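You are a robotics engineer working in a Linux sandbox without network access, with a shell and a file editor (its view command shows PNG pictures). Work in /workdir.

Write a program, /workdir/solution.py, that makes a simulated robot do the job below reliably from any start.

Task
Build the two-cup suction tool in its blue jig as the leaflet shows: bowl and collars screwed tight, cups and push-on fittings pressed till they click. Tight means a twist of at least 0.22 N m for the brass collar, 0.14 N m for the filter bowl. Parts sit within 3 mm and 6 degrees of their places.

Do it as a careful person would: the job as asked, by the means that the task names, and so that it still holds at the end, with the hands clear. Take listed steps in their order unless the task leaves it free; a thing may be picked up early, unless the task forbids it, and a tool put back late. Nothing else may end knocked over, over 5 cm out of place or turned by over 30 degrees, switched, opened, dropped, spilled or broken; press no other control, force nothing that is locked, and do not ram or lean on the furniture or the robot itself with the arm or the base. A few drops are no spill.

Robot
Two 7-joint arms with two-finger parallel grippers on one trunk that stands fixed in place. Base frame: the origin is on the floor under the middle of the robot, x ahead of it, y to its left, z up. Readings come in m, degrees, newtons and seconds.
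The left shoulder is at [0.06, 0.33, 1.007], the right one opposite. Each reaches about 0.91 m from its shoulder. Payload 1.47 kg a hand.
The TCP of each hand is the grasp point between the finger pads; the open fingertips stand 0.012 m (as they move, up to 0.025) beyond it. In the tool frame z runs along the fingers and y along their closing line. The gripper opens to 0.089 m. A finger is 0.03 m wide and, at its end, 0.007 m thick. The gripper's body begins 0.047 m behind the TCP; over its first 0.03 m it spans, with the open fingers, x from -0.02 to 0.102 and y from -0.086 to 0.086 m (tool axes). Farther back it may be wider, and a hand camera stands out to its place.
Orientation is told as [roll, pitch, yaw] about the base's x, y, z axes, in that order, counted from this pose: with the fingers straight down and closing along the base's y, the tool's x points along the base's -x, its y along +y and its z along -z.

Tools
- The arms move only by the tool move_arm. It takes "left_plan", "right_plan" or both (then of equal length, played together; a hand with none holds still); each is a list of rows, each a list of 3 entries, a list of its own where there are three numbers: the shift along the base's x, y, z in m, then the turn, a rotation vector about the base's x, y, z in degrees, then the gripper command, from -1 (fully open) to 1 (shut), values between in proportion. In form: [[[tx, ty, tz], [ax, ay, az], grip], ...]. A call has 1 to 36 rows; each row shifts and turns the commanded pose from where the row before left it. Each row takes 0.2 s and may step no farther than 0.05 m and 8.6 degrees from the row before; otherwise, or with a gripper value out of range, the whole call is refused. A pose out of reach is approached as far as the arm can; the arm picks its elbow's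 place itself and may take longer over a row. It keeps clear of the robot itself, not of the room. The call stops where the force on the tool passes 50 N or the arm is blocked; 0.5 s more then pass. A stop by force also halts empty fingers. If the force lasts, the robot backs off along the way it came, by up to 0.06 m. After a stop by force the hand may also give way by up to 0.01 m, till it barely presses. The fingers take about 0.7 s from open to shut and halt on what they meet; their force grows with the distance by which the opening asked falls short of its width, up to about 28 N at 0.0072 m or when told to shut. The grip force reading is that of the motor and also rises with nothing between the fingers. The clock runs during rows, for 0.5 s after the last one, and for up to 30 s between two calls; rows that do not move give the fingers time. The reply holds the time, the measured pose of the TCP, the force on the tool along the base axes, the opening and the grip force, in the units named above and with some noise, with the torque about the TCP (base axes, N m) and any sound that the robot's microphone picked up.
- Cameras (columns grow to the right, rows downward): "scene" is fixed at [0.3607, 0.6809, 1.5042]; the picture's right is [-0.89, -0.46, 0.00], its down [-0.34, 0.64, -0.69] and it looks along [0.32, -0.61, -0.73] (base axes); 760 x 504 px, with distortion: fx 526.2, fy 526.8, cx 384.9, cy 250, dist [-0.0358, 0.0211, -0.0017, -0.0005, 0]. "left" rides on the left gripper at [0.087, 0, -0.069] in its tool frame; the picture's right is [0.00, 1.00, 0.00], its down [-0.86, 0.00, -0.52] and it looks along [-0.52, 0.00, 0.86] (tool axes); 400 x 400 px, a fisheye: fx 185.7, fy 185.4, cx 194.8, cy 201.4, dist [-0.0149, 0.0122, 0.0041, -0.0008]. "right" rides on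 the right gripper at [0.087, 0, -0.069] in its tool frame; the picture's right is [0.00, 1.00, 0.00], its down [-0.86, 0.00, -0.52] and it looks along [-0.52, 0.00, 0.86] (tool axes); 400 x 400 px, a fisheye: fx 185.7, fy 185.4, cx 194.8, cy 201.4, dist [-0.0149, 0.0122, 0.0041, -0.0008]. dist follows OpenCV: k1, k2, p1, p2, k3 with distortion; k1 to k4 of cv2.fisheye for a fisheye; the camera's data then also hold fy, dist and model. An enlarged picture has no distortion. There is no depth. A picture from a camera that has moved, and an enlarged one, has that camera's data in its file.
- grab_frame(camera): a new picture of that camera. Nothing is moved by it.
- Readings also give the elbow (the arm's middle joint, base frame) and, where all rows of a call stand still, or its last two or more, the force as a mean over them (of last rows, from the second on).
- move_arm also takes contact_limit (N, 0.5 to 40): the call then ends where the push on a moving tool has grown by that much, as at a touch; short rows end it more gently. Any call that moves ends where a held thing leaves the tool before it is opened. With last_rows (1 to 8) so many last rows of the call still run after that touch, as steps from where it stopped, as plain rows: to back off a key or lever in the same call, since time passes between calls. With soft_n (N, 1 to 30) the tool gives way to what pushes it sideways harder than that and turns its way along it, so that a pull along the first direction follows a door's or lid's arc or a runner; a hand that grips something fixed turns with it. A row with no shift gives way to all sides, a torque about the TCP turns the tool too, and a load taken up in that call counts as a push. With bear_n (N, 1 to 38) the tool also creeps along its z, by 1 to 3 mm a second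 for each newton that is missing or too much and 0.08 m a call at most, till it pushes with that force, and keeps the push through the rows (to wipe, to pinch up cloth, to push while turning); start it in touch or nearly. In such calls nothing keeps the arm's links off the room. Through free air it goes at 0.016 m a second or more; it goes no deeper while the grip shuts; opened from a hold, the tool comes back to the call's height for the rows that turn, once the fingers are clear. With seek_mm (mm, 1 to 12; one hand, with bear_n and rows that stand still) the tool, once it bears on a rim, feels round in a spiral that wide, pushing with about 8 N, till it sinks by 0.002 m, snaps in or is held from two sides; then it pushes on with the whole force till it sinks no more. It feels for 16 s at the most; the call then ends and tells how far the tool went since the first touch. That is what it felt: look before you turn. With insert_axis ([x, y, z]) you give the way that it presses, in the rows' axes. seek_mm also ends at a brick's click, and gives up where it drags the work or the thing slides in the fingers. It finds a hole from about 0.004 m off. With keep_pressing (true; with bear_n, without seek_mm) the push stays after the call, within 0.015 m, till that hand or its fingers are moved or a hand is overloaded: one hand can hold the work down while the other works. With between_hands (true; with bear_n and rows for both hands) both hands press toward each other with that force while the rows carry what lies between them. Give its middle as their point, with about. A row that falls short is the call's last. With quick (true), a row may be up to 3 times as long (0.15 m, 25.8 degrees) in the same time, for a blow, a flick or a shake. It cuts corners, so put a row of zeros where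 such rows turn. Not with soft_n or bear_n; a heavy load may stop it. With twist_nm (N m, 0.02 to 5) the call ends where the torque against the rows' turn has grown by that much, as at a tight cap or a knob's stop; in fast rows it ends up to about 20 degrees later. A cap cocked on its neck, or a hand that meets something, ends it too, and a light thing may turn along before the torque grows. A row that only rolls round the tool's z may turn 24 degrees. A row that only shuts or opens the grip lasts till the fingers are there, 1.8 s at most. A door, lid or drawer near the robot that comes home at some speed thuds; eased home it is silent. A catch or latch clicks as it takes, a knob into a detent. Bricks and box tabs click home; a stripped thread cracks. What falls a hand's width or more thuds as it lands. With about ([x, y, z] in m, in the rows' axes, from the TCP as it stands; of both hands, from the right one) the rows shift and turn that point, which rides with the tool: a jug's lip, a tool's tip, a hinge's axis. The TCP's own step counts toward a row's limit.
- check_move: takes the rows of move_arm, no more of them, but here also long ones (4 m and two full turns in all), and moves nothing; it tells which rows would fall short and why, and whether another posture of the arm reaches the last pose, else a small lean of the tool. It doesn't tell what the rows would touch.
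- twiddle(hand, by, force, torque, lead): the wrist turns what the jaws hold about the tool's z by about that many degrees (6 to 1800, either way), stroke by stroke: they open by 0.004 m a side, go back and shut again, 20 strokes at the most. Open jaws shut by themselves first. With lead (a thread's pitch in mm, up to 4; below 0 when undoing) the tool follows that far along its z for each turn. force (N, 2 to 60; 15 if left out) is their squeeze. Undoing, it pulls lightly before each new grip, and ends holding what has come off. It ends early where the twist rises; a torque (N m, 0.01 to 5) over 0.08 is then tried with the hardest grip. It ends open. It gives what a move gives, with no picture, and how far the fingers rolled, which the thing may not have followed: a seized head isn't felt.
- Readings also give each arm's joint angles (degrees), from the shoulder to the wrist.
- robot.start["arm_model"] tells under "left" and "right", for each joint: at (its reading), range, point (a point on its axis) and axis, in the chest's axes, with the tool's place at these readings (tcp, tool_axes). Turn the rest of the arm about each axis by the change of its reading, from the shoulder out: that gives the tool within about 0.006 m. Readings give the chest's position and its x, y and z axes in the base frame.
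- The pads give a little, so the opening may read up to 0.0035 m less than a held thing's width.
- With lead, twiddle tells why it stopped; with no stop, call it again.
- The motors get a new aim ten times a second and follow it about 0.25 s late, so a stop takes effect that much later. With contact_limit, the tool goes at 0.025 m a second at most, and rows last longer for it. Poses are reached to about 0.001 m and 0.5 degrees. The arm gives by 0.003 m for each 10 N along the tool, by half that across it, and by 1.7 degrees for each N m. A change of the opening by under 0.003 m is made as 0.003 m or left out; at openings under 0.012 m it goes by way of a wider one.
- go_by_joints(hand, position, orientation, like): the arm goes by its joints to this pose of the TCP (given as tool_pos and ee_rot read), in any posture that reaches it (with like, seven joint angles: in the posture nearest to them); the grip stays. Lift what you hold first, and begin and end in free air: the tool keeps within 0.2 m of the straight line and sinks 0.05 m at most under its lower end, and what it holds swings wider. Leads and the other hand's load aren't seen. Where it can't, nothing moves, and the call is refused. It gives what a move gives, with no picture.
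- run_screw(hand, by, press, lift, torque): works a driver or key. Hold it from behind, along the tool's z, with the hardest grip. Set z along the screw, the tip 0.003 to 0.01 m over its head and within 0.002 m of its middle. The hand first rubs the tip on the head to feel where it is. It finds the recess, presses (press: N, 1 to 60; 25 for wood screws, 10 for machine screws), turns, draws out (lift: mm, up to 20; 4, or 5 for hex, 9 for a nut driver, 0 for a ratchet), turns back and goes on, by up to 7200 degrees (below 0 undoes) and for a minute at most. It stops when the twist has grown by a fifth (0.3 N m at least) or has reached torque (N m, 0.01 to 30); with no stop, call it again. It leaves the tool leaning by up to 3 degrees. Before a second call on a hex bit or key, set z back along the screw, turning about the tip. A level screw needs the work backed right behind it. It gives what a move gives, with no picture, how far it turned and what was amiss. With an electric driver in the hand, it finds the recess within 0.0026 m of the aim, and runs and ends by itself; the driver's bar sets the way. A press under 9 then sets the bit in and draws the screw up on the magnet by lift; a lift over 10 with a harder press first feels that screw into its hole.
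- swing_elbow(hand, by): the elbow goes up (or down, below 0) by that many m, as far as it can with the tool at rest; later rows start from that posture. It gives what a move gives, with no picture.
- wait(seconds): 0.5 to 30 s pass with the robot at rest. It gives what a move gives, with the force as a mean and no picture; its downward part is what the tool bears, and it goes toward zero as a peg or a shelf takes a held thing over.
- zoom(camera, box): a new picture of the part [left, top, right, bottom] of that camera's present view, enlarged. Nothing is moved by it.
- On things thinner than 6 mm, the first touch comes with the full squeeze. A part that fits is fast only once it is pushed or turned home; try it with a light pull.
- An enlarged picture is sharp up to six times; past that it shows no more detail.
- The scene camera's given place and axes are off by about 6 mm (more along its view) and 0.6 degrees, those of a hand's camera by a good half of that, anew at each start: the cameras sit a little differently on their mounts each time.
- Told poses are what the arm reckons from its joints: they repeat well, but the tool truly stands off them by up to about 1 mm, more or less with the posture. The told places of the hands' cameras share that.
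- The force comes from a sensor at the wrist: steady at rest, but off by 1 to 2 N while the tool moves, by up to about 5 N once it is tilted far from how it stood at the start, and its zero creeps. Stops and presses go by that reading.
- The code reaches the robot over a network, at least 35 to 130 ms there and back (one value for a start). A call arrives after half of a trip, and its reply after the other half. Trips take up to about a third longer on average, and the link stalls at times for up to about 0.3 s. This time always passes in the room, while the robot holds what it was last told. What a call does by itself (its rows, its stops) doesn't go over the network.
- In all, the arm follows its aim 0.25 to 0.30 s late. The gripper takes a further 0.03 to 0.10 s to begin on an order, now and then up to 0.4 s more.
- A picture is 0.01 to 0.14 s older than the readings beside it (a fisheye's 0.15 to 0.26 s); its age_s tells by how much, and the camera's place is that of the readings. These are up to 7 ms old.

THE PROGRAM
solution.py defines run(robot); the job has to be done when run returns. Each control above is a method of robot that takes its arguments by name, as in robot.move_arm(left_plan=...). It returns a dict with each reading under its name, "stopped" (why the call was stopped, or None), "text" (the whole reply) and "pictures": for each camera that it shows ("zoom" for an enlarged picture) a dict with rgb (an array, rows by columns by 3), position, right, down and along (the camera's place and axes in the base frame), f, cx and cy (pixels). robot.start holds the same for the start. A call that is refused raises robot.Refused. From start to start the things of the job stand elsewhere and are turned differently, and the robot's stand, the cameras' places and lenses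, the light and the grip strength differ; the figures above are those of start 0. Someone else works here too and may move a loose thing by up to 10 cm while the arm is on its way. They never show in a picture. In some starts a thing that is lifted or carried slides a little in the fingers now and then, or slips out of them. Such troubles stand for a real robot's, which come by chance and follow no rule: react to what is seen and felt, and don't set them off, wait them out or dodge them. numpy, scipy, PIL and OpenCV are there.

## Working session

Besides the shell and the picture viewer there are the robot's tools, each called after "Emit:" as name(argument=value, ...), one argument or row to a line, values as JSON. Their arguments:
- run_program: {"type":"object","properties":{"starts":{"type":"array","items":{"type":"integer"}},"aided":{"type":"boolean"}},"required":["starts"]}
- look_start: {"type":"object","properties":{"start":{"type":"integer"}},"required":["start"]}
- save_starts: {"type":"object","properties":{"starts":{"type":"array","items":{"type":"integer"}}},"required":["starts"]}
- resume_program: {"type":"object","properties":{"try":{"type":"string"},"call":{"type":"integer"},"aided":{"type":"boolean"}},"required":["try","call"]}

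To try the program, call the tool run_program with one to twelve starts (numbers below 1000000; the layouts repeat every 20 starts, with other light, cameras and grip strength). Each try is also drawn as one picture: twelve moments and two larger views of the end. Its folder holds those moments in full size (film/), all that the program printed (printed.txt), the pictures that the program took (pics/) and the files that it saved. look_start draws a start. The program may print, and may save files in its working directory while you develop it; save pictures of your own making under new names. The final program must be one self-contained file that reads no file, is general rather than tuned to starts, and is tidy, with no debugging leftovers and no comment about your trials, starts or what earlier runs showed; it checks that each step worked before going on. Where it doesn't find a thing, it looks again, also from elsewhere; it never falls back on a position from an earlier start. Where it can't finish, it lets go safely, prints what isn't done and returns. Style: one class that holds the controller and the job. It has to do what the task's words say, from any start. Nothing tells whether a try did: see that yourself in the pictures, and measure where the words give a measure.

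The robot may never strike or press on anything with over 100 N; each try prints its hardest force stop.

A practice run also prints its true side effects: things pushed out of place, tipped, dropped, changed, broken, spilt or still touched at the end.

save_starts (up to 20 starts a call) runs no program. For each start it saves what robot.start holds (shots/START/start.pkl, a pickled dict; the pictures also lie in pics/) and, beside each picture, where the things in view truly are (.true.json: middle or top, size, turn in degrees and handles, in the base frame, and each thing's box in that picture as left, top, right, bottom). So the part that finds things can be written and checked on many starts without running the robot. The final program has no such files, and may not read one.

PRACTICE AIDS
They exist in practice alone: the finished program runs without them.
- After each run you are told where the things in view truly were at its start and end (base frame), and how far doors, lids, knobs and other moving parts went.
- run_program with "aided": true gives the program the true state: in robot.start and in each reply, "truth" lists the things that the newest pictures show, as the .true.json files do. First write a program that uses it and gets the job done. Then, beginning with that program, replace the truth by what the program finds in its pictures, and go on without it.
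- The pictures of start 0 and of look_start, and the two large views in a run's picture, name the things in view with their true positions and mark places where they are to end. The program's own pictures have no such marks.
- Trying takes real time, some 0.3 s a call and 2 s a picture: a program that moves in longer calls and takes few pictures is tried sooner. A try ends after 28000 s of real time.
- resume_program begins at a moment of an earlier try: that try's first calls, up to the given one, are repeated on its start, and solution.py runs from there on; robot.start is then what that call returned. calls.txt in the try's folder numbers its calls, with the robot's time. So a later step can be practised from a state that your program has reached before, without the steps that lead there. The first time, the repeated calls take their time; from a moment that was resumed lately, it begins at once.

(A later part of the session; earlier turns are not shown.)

```bash
cd /workdir/dev/src; cat p6_plan.py
```

```text
    # ---- planning: which hand takes a part, how, and where to

    def yaws(self, hand, point, first=0.0, spacing=15.0):
        """The yaws of a series that a wrist can take at a point."""
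        least = heading(point - self.arms[hand].shoulder) + 15
        return np.arange(least + (first - least) % spacing, least + 330, spacing)

    def strain(self, hand, poses):
        """How hard it is for an arm to come down to poses, and how like they are to ones that went wrong."""
        low, high = self.solve(hand, np.vstack([poses, raised(poses, HOVER + 0.02)]))[1].reshape(2, -1)
        alike = [(np.abs(poses - pose) < (0.06, 0.06, 1, 25, 12)).all(1) for other, pose in self.shunned if other == hand]
        return np.maximum(low, high) + 2.5 * sum(alike)

    def way_out(self, pose):
        """The direction in which a hand leaves a pose: up, or back along its fingers from under the bar."""
        tips = pose[:3] + hand_points(40)[hand_points(40)[:, 2] > 0] @ attitude(pose).T
        bar = placed(BAR[:1], self.jig.position, self.jig.axes, 0.003)
        under = pose[2] < self.jig.position[2] - 0.01 and hidden(tips, pose[:3] + 10 * UP, bar).any()
        return -attitude(pose)[:, 2] if under else UP

    def crowding(self, pose, width, without=(), heights=(0, 0.012, 0.025, 0.04, 0.055, HOVER)):
        """How tight it is for a hand to come down to a pose: infinite where it would touch something."""
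        points, way = hand_points(round(width / MM)), self.way_out(pose)
        poses = np.array([raised(pose, height, way) for height in heights])
        if self.clearance(poses[:1], points[::5], without, MM)[0] < 0:
            return np.inf
        pads, rest = (self.clearance(poses, points[which], without).min() for which in (points[:, 2] > -0.02, points[:, 2] <= -0.02))
        if pads < 0.0002 or rest < 0.0005:
            return np.inf
        return max(1 - pads / 0.006, 0) ** 2 + 3 * max(1 - rest / 0.012, 0) ** 2 + 8 * (rest < 0.003)

    @staticmethod
    def cheapest(options, extra, most=60):
        """The option that costs least with an extra that is slow to reckon, or None."""
        best = None
        for option in sorted((o for o in options if np.isfinite(o.cost)), key=lambda o: o.cost)[:most]:
            if best and option.cost >= best.cost:
                break
            option.cost += extra(option)
            if option.cost < (best.cost if best else np.inf):
                best = option
        return best

    def approach(self, grasp, part):
        """Chooses how far the fingers open for a grasp, and tells how tight that is."""
        for spare, cost in ((0.016, 0), (0.009, 1.5)):
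            grasp.opening = grasp.width + spare
            cost += self.crowding(grasp.pose, grasp.opening, [part])
            if np.isfinite(cost):
                break
        return cost

    def grasps(self, part, tipping=False, thorough=False):
        """The best grasp of a part for each hand, each tilt and, unless it stands on a round end, each side."""
        known, found = KINDS[part.kind], []
        standing = known.round and abs(part.axes[2, 2]) > 0.5
        level = [axis for axis in range(2 if tipping else 3) if abs(part.axes[2, axis]) < 0.5]
        tilts = TIPPING_TILTS if tipping else STEEP_TILTS if thorough else TILTS
        for hand in HANDS:
            groups = []
            for axis, tilt in product(level[:1] if standing else level, tilts):
                yaws = self.yaws(hand, part.position, heading(part.axes[:, axis]) + 90, 15 if standing else 180)
                skews = SKEWS if thorough and not standing else (0,)
                options = [Record(**vars(pinch(part, yaw + skew, tilt, tipping, offset)), skew=skew)
                           for yaw, skew, offset in product(yaws, skews, OFFSETS if thorough else OFFSETS[:1])
                           if offset != BY_CORNER or (abs(skew) < 20 and (standing or axis == 2 or not known.round))]
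                if tipping and abs(part.axes[2, 2]) < 0.5:
                    options = [o for o in options if o.normal[2] > 0.9 or (known.either_way and o.normal[2] < -0.9)]
                for option in options:
                    option.hand, option.part = hand, part
                    option.cost = (max(-tilt, 0) / 45) ** 2 + (0 if tipping else (tilt / 35) ** 2) + 2 * (axis == 2)
                    option.cost += np.count_nonzero(option.offset) + 2 * (option.offset == BY_CORNER) + abs(option.skew) / 6
                groups.append(options)
            every = [option for options in groups for option in options]
            if every:
                for option, strain in zip(every, self.strain(hand, np.array([option.pose for option in every]))):
                    option.cost += strain
            found += [self.cheapest(options, lambda option: self.approach(option, part), 140) for options in groups]
        return list(filter(None, found))

    def site_poses(self, hand, site, grasp, spacing=15.0):
        """The poses at which a held part is let down on its site."""
        point, first = self.on_bar(site, site.rest).position, 0.0
        if not KINDS[site.kind].round:
            first, spacing = heading(self.jig.axes[:, 0]) + 90 * (abs(grasp.held.axes[1, 0]) > 0.5), 180
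        return setting(grasp.held, grasp.normal, point, self.yaws(hand, point, first, spacing))

    def letting_go(self, option, site, width):
        """Chooses how far above its site a part is let go, and tells what that costs."""
        slides = site.twist is None and site.entry - site.rest > 0.03
        costs = {}
        for drop in (0, 0.002, 0.008, 0.015, 0.022, 0.03) if slides else (0,):
            heights = np.arange(drop, max(site.entry - site.rest + 0.03, HOVER), 0.012)
            costs[drop] = 60 * drop + max(self.crowding(option.pose, width + spare, [site], heights) for spare in (0, 0.012))
            if costs[drop] < 60 * drop + 1:
                break
        option.drop = min(costs, key=costs.get)
        return costs[option.drop]

    def direct_move(self, part, site):
        """The best way to take an upright part straight to its site, or None."""
        def place(grasp):
            poses = self.site_poses(grasp.hand, site, grasp)
            options = [Record(pose=pose, cost=strain + abs(pose[3] - grasp.pose[3]) / 400)
                       for pose, strain in zip(poses, self.strain(grasp.hand, poses))]
            grasp.goal = self.cheapest(options, lambda option: self.letting_go(option, site, grasp.width))
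            return grasp.goal.cost if grasp.goal else np.inf

        return self.cheapest(self.grasps(part), place)

    def spots(self, part):
        """Free points on the table before and beside the jig, with what each costs."""
        x, y = np.meshgrid(np.arange(self.table.front + 0.055, self.jig.position[0] + 0.06, 0.015),
                           self.jig.position[1] + np.arange(-0.42, 0.42, 0.015))
        points = np.stack([x.ravel(), y.ravel(), np.full(x.size, self.table.z)], 1)
        room = self.gap(points[:, None] + 0.004 * UP, self.obstacles([part]), 0.075)
        costs = 4 * (1 - room / 0.075) ** 2 + 8 * points[:, 1] ** 2 + 4 * np.maximum(points[:, 0] - 0.6, 0)
        costs += 8 * np.maximum(1 - (points[:, 0] - self.table.front) / 0.16, 0) ** 2
        costs[room < KINDS[part.kind].girth.max() / 2 + 0.016] = np.inf
        chosen = []
        while np.isfinite(costs).any() and len(chosen) < 16:
            chosen.append((points[costs.argmin()], costs.min()))
            costs[np.linalg.norm(points - chosen[-1][0], axis=1) < 0.045] = np.inf
        return chosen

    def outlook(self, part, instead, site):
        """What it would cost to get on with a part that rested elsewhere."""
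        loose, self.loose = self.loose, [part] + [other for other in self.loose if other is not instead]
        if upright(part):
            costs = [move.cost for move in filter(None, [self.direct_move(part, site)])]
        else:
            later = 5 if abs(part.axes[2, 2]) < 0.5 else 15
            costs = [later + grasp.cost for grasp in self.grasps(part, True)]
        self.loose = loose
        return min(costs, default=40)

    def staging_move(self, grasps, site):
        """The best way to put a part down on the table, so that it can be got on with, or None."""
        options, outlooks = [], {}
        spots = self.spots(grasps[0].part) if grasps else []
        for grasp in sorted(grasps, key=lambda grasp: grasp.cost)[:5]:
            trials = [(index, yaw) for index, (point, _) in enumerate(spots) for yaw in self.yaws(grasp.hand, point, spacing=20)]
            if not trials:
                continue
            indices, yaws = map(np.array, zip(*trials))
            poses = setting(grasp.held, grasp.normal, np.array([spots[i][0] for i in indices]), yaws)
            for index, pose, strain in zip(indices, poses, self.strain(grasp.hand, poses)):
                result = in_room(grasp.held, pose[:3], attitude(pose))
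                facing = 0 if KINDS[result.kind].either_way else 1 + result.axes[0, 2]
                cost = grasp.cost + spots[index][1] + strain + facing + abs(pose[3] - grasp.pose[3]) / 400
                options.append(Record(grasp=grasp, pose=pose, result=result, index=index, cost=cost))

        def extra(option):
            grasp, result = option.grasp, option.result
            cost = self.crowding(option.pose, grasp.width + 0.014, [grasp.part])
            plain = KINDS[result.kind].round and abs(result.axes[2, 2]) > 0.5
            key = (option.index, *np.round(result.axes[2]), 0 if plain else round(option.pose[3]))
            if np.isfinite(cost) and key not in outlooks:
                outlooks[key] = self.outlook(result, grasp.part, site) if len(outlooks) < 8 else np.inf
            return cost + outlooks.get(key, np.inf)

        best = self.cheapest(options, extra, 400)
        if best:
            best.grasp.goal, best.grasp.cost = best, best.cost
        return best and best.grasp

    def leanings(self, part):
        """The hands, yaws and tilts in which the shut fingertips best get near a part's top."""
        top, found = np.append(middle(part)[:2], top_of(solids_of(part)[0])), {}
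        for hand, aside in product(HANDS, ((0, 0, 0), (0.012, 0, 0), (0, 0.02, 0), (0, -0.02, 0))):
            poses = touching(top + aside, 0, self.yaws(hand, top, spacing=7.5), range(-40, 75, 5))
            for pose, strain in zip(poses, self.strain(hand, poses)):
                if np.isfinite(strain) and not np.isfinite(found.get((hand, *pose[3:]), np.inf)):
                    found[hand, pose[3], pose[4]] = strain + self.crowding(pose, 0, [part])
        return sorted((key for key in found if np.isfinite(found[key])), key=found.get)[:120]

    def shoving(self, part):
        """The best way to shove a part with the shut fingers toward where a hand can take it, or None."""
        points, solids, leanings = self.cargo(part), self.obstacles([part]), self.leanings(part)
        moves = []
        for far, angle in product((0.025, 0.05, 0.09), range(0, 360, 15) if leanings else ()):
            way = far * turn([0, 0, angle])[:, 0]
            room = self.gap(points + np.linspace(0, 1, 12)[:, None, None] * way, solids, 0.004)
            if room.min() >= min(room[0], 0.002) - 0.0005 and self.on_table(middle(part) + way, 0.05):
                beside = abs((middle(part) + way - self.jig.position) @ self.jig.axes[:, 1])
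                moves.append(Record(part=part, way=way, opening=0, cost=20 * far + 50 * max(0.24 - beside, 0)))

        def blocking(touch):
            poses = between(touch.pose, touch.end, 0.008)[::-1]
            cost = self.crowding(touch.pose, 0, [part]) + self.crowding(touch.end, 0, [part])
            return cost if np.isfinite(cost) and all(np.isfinite(self.crowding(p, 0, [part], (0,))) for p in poses) else np.inf

        def extra(move):
            touches = []
            for hand in {key[0] for key in leanings}:
                poses = np.array([behind(points, unit(move.way), *key[1:], share) for key in leanings if key[0] == hand
                                  for share in (0.15, 0.45, 0.72)])
                ends = raised(poses, 1, move.way + GAP * unit(move.way))
                costs = np.maximum(self.strain(hand, poses), self.strain(hand, ends)) + np.tile((0, 1, 3), len(poses) // 3)
                costs += 4 * (1 - np.abs(attitude(poses)[..., 1] @ unit(move.way)))
                touches += [Record(hand=hand, pose=pose, end=end, cost=cost) for pose, end, cost in zip(poses, ends, costs)]
            touch = self.cheapest(touches, blocking, 150)
            if touch is None:
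                return np.inf
            move.hand, move.pose, move.end = touch.hand, touch.pose, touch.end
            moved_on = shifted(part, np.append(move.way / MM, (0, 0, 0)), part.position)
            loose, self.loose = self.loose, [other for other in self.loose if other is not part]
            outlook, self.loose = min([grasp.cost for grasp in self.grasps(moved_on)] + [20]), loose
            return touch.cost / 2 + outlook

        return self.cheapest(moves, extra, 80)

    def relocation(self, part, site):
        """The best way to bring a part as it rests to a better spot, or None."""
        grasps = self.grasps(part)
        if min((grasp.cost for grasp in grasps), default=np.inf) > 6:
            grasps = self.grasps(part, thorough=True)
        return self.staging_move(grasps, site) or self.shoving(part)

    def next_move(self, part, site):
        """The next transfer that brings a part nearer to its site, or None."""
        best = self.direct_move(part, site) if upright(part) else self.staging_move(self.grasps(part, True), site)
        if best and best.cost < (6 if upright(part) else 11):
            return best
        other = self.relocation(part, site)
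        return other if other and (not best or other.cost < best.cost - 1) else best

    def look_ahead(self):
        """Marks the newly found parts that will be hard to get at once the steps before theirs are done."""
        loose, steps, self.steps = self.loose, self.steps, leaflet_steps()
        for sites in self.steps:
            for part in loose:
                if part.kind == sites[0].kind and not hasattr(part, "urgency"):
                    part.urgency = 3 * (min((grasp.cost for grasp in self.grasps(part)), default=np.inf) > 6)
            self.loose = [part for part in self.loose if part.kind != sites[0].kind]
            for site in sites:
                site.foot = site.seat
        self.loose, self.steps = loose, steps

    def stroke(self, site):
        """The hand and the row of poses with which a threaded part is turned farthest, or None."""
        part, options = self.on_bar(site, site.rest), []
        for hand, tilt in product(HANDS, TILTS):
            grasp = pinch(part, 0, tilt)
            poses = self.site_poses(hand, site, grasp, 10)[::-1]
            strain = self.strain(hand, poses)
            options.append(Record(hand=hand, grasp=grasp, poses=poses, strain=strain,
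                                  cost=20 / max((strain < 3).sum(), 1e-9) + abs(tilt) / 30))

        def shortening(option):
            heights = (site.seat - site.rest, 0, 0.02)
            free = [strain < 3 and self.crowding(pose, option.grasp.width + 0.01, [site], heights) < 2
                    for pose, strain in zip(option.poses, option.strain)]
            ends = np.flatnonzero(np.diff([False, *free, False])).reshape(-1, 2)
            first, last = max(ends, key=lambda end: end[1] - end[0], default=(0, 0))
            option.poses = option.poses[first:last]
            return 20 / (last - first) - 20 / len(np.flatnonzero(option.strain < 3)) if last - first > 3 else np.inf

        return self.cheapest(options, shortening)

    def push(self, site):
        """The hand and the pose with which the fingertips bear on a part's top, or None."""
        part, options = self.on_bar(site, site.foot), []
        block = solids_of(part)[0]
        for hand in HANDS:
            poses = touching(block.centre + block.half[2] * UP, site.tips, self.yaws(hand, part.position), TILTS)
            options += [Record(hand=hand, pose=pose, cost=strain + (pose[4] / 20) ** 2 + 0.5 * self.arms[hand].parked
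                               + abs(pose[3] - self.pose(hand)[3]) / 400) for pose, strain in zip(poses, self.strain(hand, poses))]
        return self.cheapest(options, lambda option: self.crowding(option.pose, site.tips, [site]), 150)
```

```bash
cd /workdir/dev/src; cat p7_act.py
```

```text
    # ---- handling: picking up, putting down, fitting, pressing and screwing

    def lower(self, hand, level, pace=0.0015):
        """Lets the tool down to a height or till it touches; tells whether it met nothing."""
        return self.shift(hand, min(level - self.pose(hand)[2], 0) * UP, pace, contact_limit=5)

    def hover(self, hand, pose, opening):
        """Brings an empty hand above a pose, its fingers at an opening."""
        narrower = opening < self.width(hand)
        if narrower:
            self.grip(hand, opening)
        self.travel(hand, raised(pose, HOVER, self.way_out(pose)))
        self.arms[hand].way = self.way_out(pose)
        if not narrower:
            self.grip(hand, opening)

    def rise(self, hand, height=HOVER):
        """Lifts a hand the way it came; an empty one goes on when the fingers only leave what they touched."""
        goal = raised(self.pose(hand), height, self.arms[hand].way)
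        while not self.line(hand, goal, 0.02):
            if self.arms[hand].load is not None or "left the tool" not in self.now["stopped"]:
                raise RuntimeError(f"the {hand} hand was stopped as it rose: {self.now['stopped']}")

    def bear_down(self, hand, most, enough):
        """Presses straight down, a little harder each time, up to a force or till it is enough.

        The arm's give would take the tool outward; it is kept over its spot as by a soft spring.
        """
        start = self.tool(hand)[0]
        aim, inward = start, unit((self.arms[hand].shoulder - start) * (1, 1, 0))
        while not enough() and self.felt(hand)[0, 2] < most and aim[2] > start[2] - 0.05:
            aside = 0.7 * (start - self.tool(hand)[0]) + self.felt(hand)[0] / 3000
            nudge = aside * (1, 1, 0) + 0.002 * (0.2 * inward - UP)
            if not self.shift(hand, nudge):
                return
            aim = aim + nudge
            self.note("bear", (self.tool(hand)[0] - start) / MM, self.felt(hand)[0])
        self.shift(hand, self.tool(hand)[0] - aim, 0.01)

    def holding(self, hand):
        arm = self.arms[hand]
        return self.width(hand) > arm.opening + 0.0015 and self.now[hand + "_finger_force"] > 4

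    def check_grip(self, hand):
        if not self.holding(hand):
            raise RuntimeError(f"the {self.arms[hand].load.kind} has left the fingers")

    def clasp(self, hand, kind, width, slack=0.0):
        """Shuts the fingers on a part, and checks that they hold something of its width, or less by a slack."""
        self.grip(hand, width - slack - KINDS[kind].squeeze)
        if not self.holding(hand) or not -0.004 - slack < self.width(hand) + KINDS[kind].give - width < 0.004:
            self.grip(hand, width + 0.012)
            raise RuntimeError(f"the fingers did not close on the {kind}")

    def look_again(self, move):
        """Looks at a part from above; tells by how much it has turned, or None if it no longer lies as planned."""
        part, planned = move.part, copy(move.part)
        self.hover(move.hand, move.pose, move.opening)
        if not self.on_bench(part):
            return 0.0
        part.weight = 0.0
        self.take_in(self.zoom(move.hand, self.square(middle(part), 0.06)))
        if not any(part is other for other in self.loose) or part.kind != planned.kind:
            return None
        if np.abs(part.axes[2]) @ np.abs(planned.axes[2]) < 0.9 or upright(part) != upright(planned):
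            return None
        if KINDS[part.kind].round and abs(part.axes[2, 2]) > 0.5:
            return 0.0
        axis = np.abs(planned.axes.T @ attitude(move.pose)[:, 1]).argmax()
        twist = wrap(2 * (heading(part.axes[:, axis]) - heading(planned.axes[:, axis]))) / 2
        return twist if abs(twist) < 15 else None

    def on_bench(self, part):
        """Whether a loose part rests on the table, not on the jig."""
        return middle(part)[2] - lift_of(part.kind, part.axes[2]) < self.table.z + 0.005

    def pick(self, move):
        """Lifts a part; tells whether it still lay as planned."""
        hand, part, twist = move.hand, move.part, self.look_again(move)
        if twist is None:
            return False
        grasp = pinch(part, move.pose[3] + twist, move.pose[4], move.tipping, move.offset)
        flipped = not KINDS[part.kind].either_way and abs(grasp.normal[2] - move.normal[2]) > 0.5
        if flipped or not np.isfinite(self.crowding(grasp.pose, move.opening, [part])):
            return False
        others = [other for other in self.loose if other is not part]
        self.line(hand, raised(grasp.pose, 0.05, self.arms[hand].way))
        self.line(hand, grasp.pose, 0.005, contact_limit=6)
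        if self.pose(hand)[2] > grasp.pose[2] + 0.003:
            self.rise(hand)
            raise RuntimeError(f"the fingers met something on their way down to the {part.kind}")
        self.loose = others
        self.clasp(hand, part.kind, grasp.width, grasp.width - slimmest(part.kind) if move.skew else 0)
        self.arms[hand].load, self.arms[hand].move, move.normal = in_hand(part, *self.tool(hand)), move, grasp.normal
        self.rise(hand, LIFT if self.on_bench(part) else HOVER)
        return True

    def shove(self, move):
        """Pushes a part along with the shut fingers; tells whether it lay as planned and has moved."""
        hand, part, before = move.hand, move.part, middle(move.part)
        twist = self.look_again(move)
        pose, end = (raised(pose, 1, middle(part) - before) for pose in (move.pose, move.end))
        if twist is None or not np.isfinite(self.crowding(pose, move.opening, [part])):
            return False
        self.line(hand, raised(pose, 0.04, self.arms[hand].way))
        if self.line(hand, pose, 0.005, contact_limit=5):
            self.line(hand, end, 0.004, contact_limit=10)
            gone = (self.pose(hand) - pose)[:3] @ unit(move.way)
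            part.position = part.position + max(gone - GAP, 0) * unit(move.way)
            self.shift(hand, -min(gone, GAP) * unit(move.way))
        self.rise(hand)
        part.weight = 0.0
        self.look_at(middle(part))
        return np.linalg.norm(middle(part) - before) > 0.01

    def round_load(self, hand):
        """Points round the held part, with room for it to have slid."""
        return np.vstack([skin(s, 0.02) for s in solids_of(in_room(self.arms[hand].load, *self.tool(hand)), margin=0.01)])

    def check_load(self, hand, view):
        """Measures in a picture how the part sits in the fingers; tells whether it has slid far."""
        arm = self.arms[hand]
        self.check_grip(hand)
        body, axes = in_room(arm.load, *view.tool), view.tool[1]
        pivot = middle(body)

        def where(edge, change):
            return pixels(view, moved(edge.points, change, pivot, axes))

        edge = self.edges(view, solids_of(body, "look"))
        blunt = Record(view=view, normals=edge.normals * view.f * MM / np.linalg.norm(pivot - view.position) / 3)
        scores = self.contrast(blunt, pixels(view, edge.points + (SLIDES[:, :3] * MM @ axes.T)[:, None])).mean(1)
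        sizes = np.linalg.norm(SLIDES, axis=1)
        best = (scores * (1 - sizes / 200)).argmax()
        self.note("slide", SLIDES[best], scores[best] / scores[sizes < 4.1].max())
        if scores[best] > 1.24 * scores[sizes < 4.1].max():
            arm.load = in_hand(shifted(body, SLIDES[best], pivot, axes), *view.tool)
            return True
        start = self.search(edge, where, np.array([(x, y, 0, 0, 0, 0) for x, y in product(range(-4, 5), (-1, 0, 1))]))
        change, share = self.fit([edge], where, [3, 1.5, 0.3, 0, 1, 0], start, (3, 2, 2, 1.5))
        self.note("load", body.kind, change, share)
        trust = 1 if share > 0.55 and np.linalg.norm(change) > 2.5 else 0.4 * (share > 0.45)
        arm.load = in_hand(shifted(body, trust * change, pivot, axes), *view.tool)
        return False

    def check_bar(self, view):
        """Measures in a picture where the bar is as its hand sees it."""
        load, parts = self.arms[view.hand].load, self.mounted()
        solids = solids_of(self.jig, "look") + [s for part in parts for s in solids_of(part, "look")]
        others = placed(STAND, self.jig.position, self.jig.axes)
        others += [] if load is None else solids_of(in_room(load, *view.tool), margin=0.001)

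        def where(edge, change):
            return pixels(view, moved(edge.points, change, self.jig.position))

        edge = self.edges(view, solids, others)
        start = self.search(edge, where, np.pad(grid(4, 0.8, 2), ((0, 0), (0, 4))))
        change, share = self.fit([edge], where, [3, 3, 0.2, 0, 0, 0], start, (3, 2, 2, 1.5))
        self.note("bar", len(edge.points), change, share)
        if share > 0.4:
            self.jig = shifted(self.jig, change * (1, 1, 0, 0, 0, 0), self.jig.position)

    def put_down(self, move):
        """Sets the held part on the table."""
        hand, arm, normal, yaw = move.hand, self.arms[move.hand], move.normal, move.goal.pose[3]
        point = np.append(middle(move.goal.result)[:2], self.table.z)
        self.travel(hand, raised(setting(arm.load, normal, point, [yaw])[0], LIFT))
        self.check_load(hand, self.zoom(hand, self.round_load(hand)))
        pose = setting(arm.load, normal, point, [yaw])[0]
        if self.line(hand, raised(pose, 0.004), 0.003, contact_limit=5):
            self.lower(hand, pose[2] - 0.01, 0.001)
        self.check_grip(hand)
        short = self.pose(hand)[2] - pose[2]
        if short > 0.018:
            self.rise(hand)
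            raise RuntimeError(f"something is in the way where the {arm.load.kind} is to be put down")
        part = in_room(arm.load, *self.tool(hand))
        part.position, part.weight, part.urgency = part.position - short * UP, 0.0, 0
        self.let_go(hand, 0.014)
        self.loose.append(part)
        self.rise(hand)

    def let_go(self, hand, spare):
        arm = self.arms[hand]
        self.grip(hand, (self.width(hand) if arm.load is None else arm.move.width) + spare)
        arm.load = None

    def sight(self, hand, site, above):
        """Looks at the held part and at its pin, from a pose just short of the pin."""
        load, axes = self.arms[hand].load, attitude(above)
        pin = drum(7, (-6, 0))
        pin.centre += self.on_bar(site, site.entry if site.kind != "bowl" else 0.009).position
        before = [up * UP + far * turn([0, 0, angle]) @ (-1, 0, 0)
                  for up, angle, far in product((0, 0.02), (0, 30, -30), (0.075, 0.055))]
        backed = [0.01 * UP - far * axes[:, 2] for far in (0.03, 0.045, 0.06, 0.08)] + [0.06 * UP]
        for step in before + backed:
            pose, eye = above + np.append(step, (0, 0)), above[:3] + step + axes @ CAMERA_AT
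            solids = solids_of(in_room(load, pose[:3], axes), margin=0.002) + placed(hand_solids(self.width(hand))[5:], pose[:3], axes)
            seen = not hidden(skin(pin, 0.007), eye, solids).any() and unit(pin.centre - eye) @ axes @ CAMERA_AXES[:, 2] > 0.7
            if (seen or step is backed[-1]) and self.clearance(pose[None], self.outline(hand))[0] > 0.008:
                if self.travel(hand, pose, must=False):
                    break
        else:
            raise RuntimeError(f"the {hand} arm cannot bring the {site.kind} over its place")
        self.note("sight", step)
        if self.check_load(hand, self.zoom(hand, self.round_load(hand))):
            raise RuntimeError(f"the {site.kind} has slid in the fingers")
        self.check_bar(self.zoom(hand, np.vstack([self.square(pin.centre, 0.025), self.square(pin.centre - 0.02 * UP, 0.025)])))

    def aim(self, hand, point):
        """Brings the middle of the held part over a point, at its present height."""
        for _ in range(3):
            miss = (point - middle(in_room(self.arms[hand].load, *self.tool(hand)))) * (1, 1, 0)
            if np.linalg.norm(miss) < 0.0002:
                break
            self.shift(hand, miss)

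    def sink(self, hand, level, entry):
        """Lowers a held part over a pin, with a gentle push where it catches; tells how much is left."""
        stages = ((entry - 0.004, 0.0012), (level + 0.003, 0.005), (level - 0.002, 0.0012))
        while True:
            free = all(self.lower(hand, stop, pace) for stop, pace in stages if stop < self.pose(hand)[2])
            caught = self.pose(hand)[2]
            self.note("sink", free, (caught - level) / MM, self.felt(hand)[0])
            if free or caught < level + 0.001:
                break
            self.bear_down(hand, 10, lambda: self.pose(hand)[2] < max(caught - 0.003, level))
            if self.pose(hand)[2] > caught - 0.002:
                break
        return self.pose(hand)[2] - level

    def fit_on(self, move, site):
        """Lets the held part down on its pin and leaves it there."""
        hand, arm, yaw = move.hand, self.arms[move.hand], move.goal.pose[3]
        depth = site.entry - site.rest
        clear, top = depth + 0.007, depth

        def goal():
            return setting(arm.load, move.normal, self.on_bar(site, site.rest).position, [yaw])[0]

        self.sight(hand, site, raised(goal(), clear))
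        self.travel(hand, raised(goal(), clear))
        self.tare(hand)
        self.clicked = False
        for offset in PECKS:
            self.aim(hand, self.on_bar(site, 0).position + offset)
            left = self.sink(hand, goal()[2] + move.goal.drop, goal()[2] + depth)
            self.check_grip(hand)
            top = max(top, left + move.goal.drop)
            if left < max(top - site.bite - move.goal.drop, 0.0017):
                break
            self.shift(hand, (goal()[2] + top + 0.003 - self.pose(hand)[2]) * UP, 0.005)
        else:
            raise RuntimeError(f"the {site.kind} does not go over its pin")
        self.let_go(hand, 0.012)
        site.foot = site.rest
        self.rise(hand, max(HOVER, clear + 0.006))
        if not (site.click and self.clicked):
            self.inspect(hand, site)

    def come_down(self, hand, site, pose, opening):
        """Brings the open fingers over a mounted part, corrected by a look at it; tells the new pose."""
        self.hover(hand, pose, opening)
        before = self.on_bar(site, site.foot)
        self.check_bar(self.zoom(hand, self.square(middle(before), 0.04)))
        pose = pose + np.append(self.on_bar(site, site.foot).position - before.position, (0, 0))
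        self.line(hand, raised(pose, 0.03))
        self.tare(hand)
        return pose

    def press(self, site):
        """Presses a part down with the fingertips: a push fit till it clicks, another part gently."""
        push = self.push(site)
        if push is None:
            raise RuntimeError(f"no hand can press the {site.kind}")
        hand, pose = push.hand, self.come_down(push.hand, site, push.pose, site.tips)
        level = pose[2] + site.rest - site.foot
        self.line(hand, raised(pose, 0.004), 0.005, contact_limit=5)
        self.sink(hand, level, pose[2])
        if site.click:
            self.bear_down(hand, 45, lambda: self.clicked or self.pose(hand)[2] < level - 0.012)
        self.rise(hand)
        if site.click and not self.clicked:
            raise RuntimeError(f"the {site.kind} did not click")
        site.foot = site.seat
        if not site.click:
            self.inspect(hand, site)

    def screw(self, site):
        """Turns a threaded part down, stroke by stroke, till it takes the twist.

        It turns fast under the robot's guard, and in small steps once that has felt a twist.
        """
        stroke = self.stroke(site)
        if stroke is None:
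            raise RuntimeError(f"no hand can turn the {site.kind}")
        hand, width, first, last = stroke.hand, stroke.grasp.width, stroke.poses[0, 3], stroke.poses[-1, 3]
        self.come_down(hand, site, raised(stroke.poses[0], site.foot - site.rest), width + 0.012)
        axis, lead = self.on_bar(site, 0).position, (site.rest - site.seat) / site.run
        idle, twists, wary = [], [], 0

        def twist():
            force, torque = self.felt(hand)
            return torque[2] + np.cross(self.tool(hand)[0] - axis, force)[2]

        def tight():
            return len(twists) > 2 and np.mean(twists[-3:]) > site.twist

        for _ in range(int((site.run + 540) / (first - last)) + 2):
            yaws = np.linspace(self.pose(hand)[3], first, int(abs(first - self.pose(hand)[3]) / 8) + 2)[1:]
            poses = setting(stroke.grasp.held, UP, axis + site.foot * UP, yaws)
            if not (self.move(hand, poses) if idle else self.line(hand, poses[-1], 0.005, contact_limit=6)):
                raise RuntimeError(f"the fingers met something beside the {site.kind}")
            idle = idle[-5:] + [twist()]
            self.clasp(hand, site.kind, width)
            seating = -0.0005 * UP
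            while self.pose(hand)[3] > last + 2.5 and not tight():
                yaw, give = self.pose(hand)[3], self.felt(hand)[0] * (1, 1, 0) / 9000
                axis += give
                pace = 2 if wary else 4 if site.foot < site.seat + 150 * lead else 8
                count = 1 if wary else int(np.ceil(min(yaw - last, 140) / pace))
                pace = min(pace, (yaw - last) / count)
                rows = [((give + seating) / count - pace * lead * UP, -pace * UP)] * count
                about = ((axis - self.tool(hand)[0]) * (1, 1, 0)).tolist()
                free = self.play(hand, rows, about=about, **({} if wary else {"twist_nm": 0.13}))
                self.arms[hand].yaw, seating = yaw - count * pace / 2, 0 * UP
                site.foot = max(site.foot - (yaw - self.pose(hand)[3]) * lead, site.seat)
                twists = twists + [twist() - np.mean(idle)] if wary else []
                wary = 6 if not free or np.mean(twists[-3:] or 0) > 0.06 else max(wary - 1, 0)
                self.note("turn", self.pose(hand)[3], (site.foot - site.seat) / lead, twist() - np.mean(idle), self.felt(hand)[0], free)
            self.grip(hand, width + 0.012)
            idle.append(twist())
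            if tight():
                break
        self.rise(hand)
        if not tight():
            raise RuntimeError(f"the {site.kind} does not come tight")
        early, site.foot = site.foot > site.seat + 0.002, site.seat
        if early:
            self.inspect(hand, site)

    def measure(self, view, site):
        """The share of a mounted part's edges that a picture shows, and the height of its foot there."""
        others = solids_of(self.jig, "look") + [s for other in self.mounted([site]) for s in solids_of(other, "look")]
        spread, found = [0.7, 0.7, 2, 0, 0, 2 * (not KINDS[site.kind].round)], [(0.0, site.foot)]

        def where(edge, change):
            return pixels(view, moved(edge.points, change, middle(part)))

        for level in np.arange(site.foot, site.entry + 0.003, 0.002):
            part = self.on_bar(site, level)
            edge = self.edges(view, solids_of(part, "look"), others)
            if len(edge.points) > 30:
                change, share = self.fit([edge], where, spread, reaches=(4, 3, 2, 1.5))
                found.append((share - 0.04 * np.linalg.norm(change[:2]) - 0.15 * (level > site.foot), level + change[2] * MM))
        return max(found)

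    def examine(self, hand, site, stances):
        """The best share of a mounted part's edges that looks from some sides show, and the height of its foot."""
        part, looks = self.on_bar(site, site.foot), [(0.0, site.foot)]
        corners = np.vstack([self.square(part.position, 0.035), self.square(part.position + 0.04 * UP, 0.03)])
        for bearings in stances:
            if bearings is None or self.look_aslant(hand, middle(part), bearings):
                looks.append(self.measure(self.zoom(hand, corners), site))
                share, level = looks[-1]
                self.note("inspect", site.kind, share, (level - site.foot) / MM)
                if share > 0.53 and level < site.foot + 0.003:
                    return share, site.foot
        share, level = max(looks)
        return share, level if level > site.foot + 0.003 else site.foot

    def inspect(self, hand, site):
        """Looks whether a part sits on its pin as low as it should; in doubt, also from other sides."""
        part, (share, level) = self.on_bar(site, site.foot), self.examine(hand, site, (None, *FLANKS))
        if share > 0.42:
            site.foot = level
        elif site.foot >= site.rest:
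            site.foot, self.last_seen = None, part.position
            if site.entry - site.rest < 0.04:
                part.weight, part.urgency = 0.0, 1
                self.loose.append(part)
            raise RuntimeError(f"the {site.kind} does not sit well on its pin")
```

```bash
cd /workdir/dev/src; cat p8_job.py
```

```text
    # ---- the job

    def get_bearings(self):
        """Finds the jig, the leaflet and the table's edge, and how both hand cameras sit."""
        for hand in HANDS * 2:
            with suppress(self.robot.Refused):
                self.park(hand)
        stances = (("left", 0.70, 0.06), ("right", 0.70, 0.0), ("left", 0.62, 0.28), ("right", 0.62, -0.2))
        for hand, x, y in stances:
            point = np.array([x, y, self.table.z])
            if self.look_down(hand, point, 0.46):
                overview = self.zoom(hand, self.square(point, 0.42))
                self.jig = self.jig or self.find_jig(overview)
                self.leaflet = self.jig and self.find_leaflet(overview)
                if self.leaflet:
                    break
        if self.jig is None:
            raise RuntimeError("the jig is not to be seen")
        self.table.front = self.find_front(overview)
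        self.table.sides = self.jig.position[1] + np.array([-0.71, 0.71])
        for hand in sorted(HANDS, key=lambda hand: hand != overview.hand):
            self.calibrate(hand)
            if hand == overview.hand:
                self.table.front = self.find_front(self.corrected(overview, self.arms[hand].eye))
                self.leaflet = self.find_leaflet(overview) or self.leaflet
            list(self.survey(hand))

    def nearest_first(self, point):
        """The empty hands, the one nearer to a point first."""
        hands = [hand for hand in HANDS if self.arms[hand].load is None]
        return sorted(hands, key=lambda hand: np.linalg.norm(point - self.arms[hand].shoulder))

    def look_at(self, point, hands=None, bearings=(150, 180, 210)):
        """Takes in the table round a point from above, with the nearer hand if it can; tells the view."""
        point = np.append(point[:2], self.table.z)
        for hand in hands or self.nearest_first(point):
            if self.look_down(hand, point, 0.36, bearings):
                view = self.zoom(hand, self.square(point, 0.17))
                self.take_in(view)
                return view
        return None

    def survey(self, hand, offset=0.0, bearings=(150, 180, 210)):
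        """Takes in a hand's half of the table, view by view."""
        side = 1 if hand == "left" else -1
        for x, y in ((0.09, 0.13), (0.09, 0.42), (-0.14, 0.42), (-0.14, 0.14)):
            yield self.look_at(self.jig.position + (x, side * (y + offset), 0), [hand], bearings)

    def round_jig(self):
        """Takes in both halves of the jig, and the table beside them, from several sides."""
        for along, bearings in product((0.08, -0.08), ((20, 35), (325, 340), *FLANKS)):
            point = self.jig.position + self.jig.axes @ (0, along, -0.04)
            hand = self.nearest_first(point)[0]
            if self.look_aslant(hand, point, bearings):
                view = self.zoom(hand, self.square(point, 0.11))
                self.take_in(view)
                yield view

    def choose(self, sites):
        """A loose part for one of a step's open sites, and that site."""
        wanted = [site for site in sites if site.foot is None]
        parts = sorted((part for part in self.loose if part.kind == wanted[0].kind), key=lambda part: -part.weight)
        parts = sorted(parts[:len(wanted)], key=lambda part: -(part.position @ self.jig.axes[:, 1]))
        if len(parts) == len(wanted):
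            pairs = list(zip(parts, wanted))
        else:
            pairs = list(product(parts, wanted))
        return sorted(pairs, key=lambda pair: np.linalg.norm(pair[0].position - self.on_bar(pair[1], 0).position))

    def missing(self):
        """The kinds of which fewer parts are known than there are."""
        known = [body.kind for body in self.loose + self.mounted()]
        return [kind for kind, count in COUNTS.items() if known.count(kind) < count]

    def check_pins(self, kind):
        """Looks whether a part has dropped onto the pin that it is due on."""
        for site in next(sites for sites in self.steps if not all(site.done for site in sites)):
            if site.kind == kind and site.foot is None and kind in self.missing():
                site.foot, share, level = site.rest, 0.0, None
                with suppress(RuntimeError, self.robot.Refused):
                    share, level = self.examine(self.nearest_first(self.on_bar(site, 0).position)[0], site, FLANKS)
                site.foot = level if share > 0.55 else None

    def hunting_views(self, kind):
        """Looks round where a part was last seen, at the pins, all over the table and round the jig."""
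        near, self.last_seen = self.last_seen, None
        if near is not None:
            yield self.look_at(near)
            yield self.check_pins(kind)
        for hand in HANDS:
            yield from self.survey(hand)
        if near is None:
            yield self.check_pins(kind)
        yield from self.round_jig()
        for (offset, bearings), hand in product(((-0.12, (60, 90, 270, 300)), (0.08, (30, 330))), HANDS):
            yield from self.survey(hand, offset, bearings)

    def hunt(self, kind):
        """Looks for a part till it is found; tells whether it was."""
        sightings = []
        for view in self.hunting_views(kind):
            if view and kind in self.missing():
                self.search_jig(view, kind, sightings)
            if kind not in self.missing():
                return True
        self.sought.add(kind)
        return False

    def advance(self, sites):
        """Does the next thing that a step of the leaflet needs."""
        for site in sites:
            if site.foot is not None and not site.done:
                if site.twist:
                    self.screw(site)
                elif site.click and self.clicked:
                    site.foot = site.seat
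                elif site.click or site.foot > site.seat:
                    self.press(site)
                site.done, self.clicked = site.foot == site.seat, False
                return
        for kind in COUNTS:
            if kind in self.missing() and kind not in self.sought and self.hunt(kind):
                return
        self.look_ahead()
        for part in [part for part in self.loose if part.urgency]:
            site = next((site for later in self.steps for site in later if site.kind == part.kind and not site.done), None)
            move = site and self.relocation(part, site)
            part.urgency = part.urgency - 1 if move else 0
            if move:
                return self.transfer(move, site)
        pairs = self.choose(sites)
        for part, site in pairs:
            move = self.next_move(part, site)
            if move:
                return self.transfer(move, site)
        if pairs:
            self.look_at(pairs[0][0].position)
            raise RuntimeError(f"no hand can take the {sites[0].kind}")
        if not self.hunt(sites[0].kind):
            raise RuntimeError(f"no loose {sites[0].kind} is to be seen")

    def transfer(self, move, site):
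        """Takes or shoves a part to another spot on the table, or takes it to its site."""
        self.last_seen = middle(move.part)
        self.note("move", move.hand, move.part.kind, move.pose, move.way if hasattr(move, "way") else move.goal.pose, move.cost)
        if not (self.shove(move) if hasattr(move, "way") else self.pick(move)):
            self.shunned.append((move.hand, move.pose))
        elif hasattr(move, "way"):
            return
        elif hasattr(move.goal, "result"):
            self.put_down(move)
        else:
            self.fit_on(move, site)

    def free_hands(self, site):
        """Backs the hands off after a trouble, and puts down what they still hold."""
        for hand, arm in self.arms.items():
            if arm.parked:
                continue
            if arm.load is not None and not self.holding(hand):
                arm.load, self.last_seen = None, self.tool(hand)[0]
            if arm.load is None and self.holding(hand):
                self.let_go(hand, 0.02)
            for _ in range(3):
                if self.clearance(self.pose(hand)[None], self.outline(hand))[0] < 0.012:
                    self.rise(hand, 0.05)
            if arm.load is not None:
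                arm.move.held, arm.move.cost = arm.load, 0.0
                if self.staging_move([arm.move], site) is None:
                    raise RuntimeError(f"there is no place to put the {arm.load.kind} down")
                self.put_down(arm.move)

    def recover(self, sites):
        """Gets ready to try again in another way, with a new look at a part that is half mounted."""
        self.shunned += [self.errand] if self.errand else []
        self.free_hands(sites[0])
        for site in sites:
            if site.foot is not None and not site.done:
                self.inspect(self.errand[0], site)

    def carry_out(self, sites):
        """Works at a step of the leaflet till it is done, through troubles."""
        troubles, troubled, self.shunned = 0, False, []
        for _ in range(45):
            try:
                if troubled:
                    self.recover(sites)
                troubled = False
                self.advance(sites)
            except (RuntimeError, self.robot.Refused) as trouble:
                self.note("TROUBLE", trouble)
                troubles, troubled = troubles + 1, True
                if troubles > 7:
                    raise
            if all(site.done for site in sites):
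                return
        raise RuntimeError(f"the {sites[0].kind} keeps getting away")

    def withdraw(self):
        """Puts down what the hands may hold and brings them clear, as far as that can be done."""
        for action in [lambda: self.free_hands(self.steps[0][0])] * 2 + [lambda hand=hand: self.park(hand) for hand in HANDS]:
            try:
                action()
            except (RuntimeError, self.robot.Refused) as trouble:
                print(f"While withdrawing: {trouble}.")

    def build(self):
        """Does the whole job, and tells what is left undone."""
        try:
            if self.jig is None:
                self.get_bearings()
            for sites in self.steps:
                if not all(site.done for site in sites):
                    self.carry_out(sites)
        except (RuntimeError, self.robot.Refused) as trouble:
            print(f"Giving up: {trouble}.")
        self.withdraw()
        undone = [site.kind for sites in self.steps for site in sites if not site.done]
        print(f"Not done: {', '.join(undone)}." if undone else "The suction tool is built.")
```

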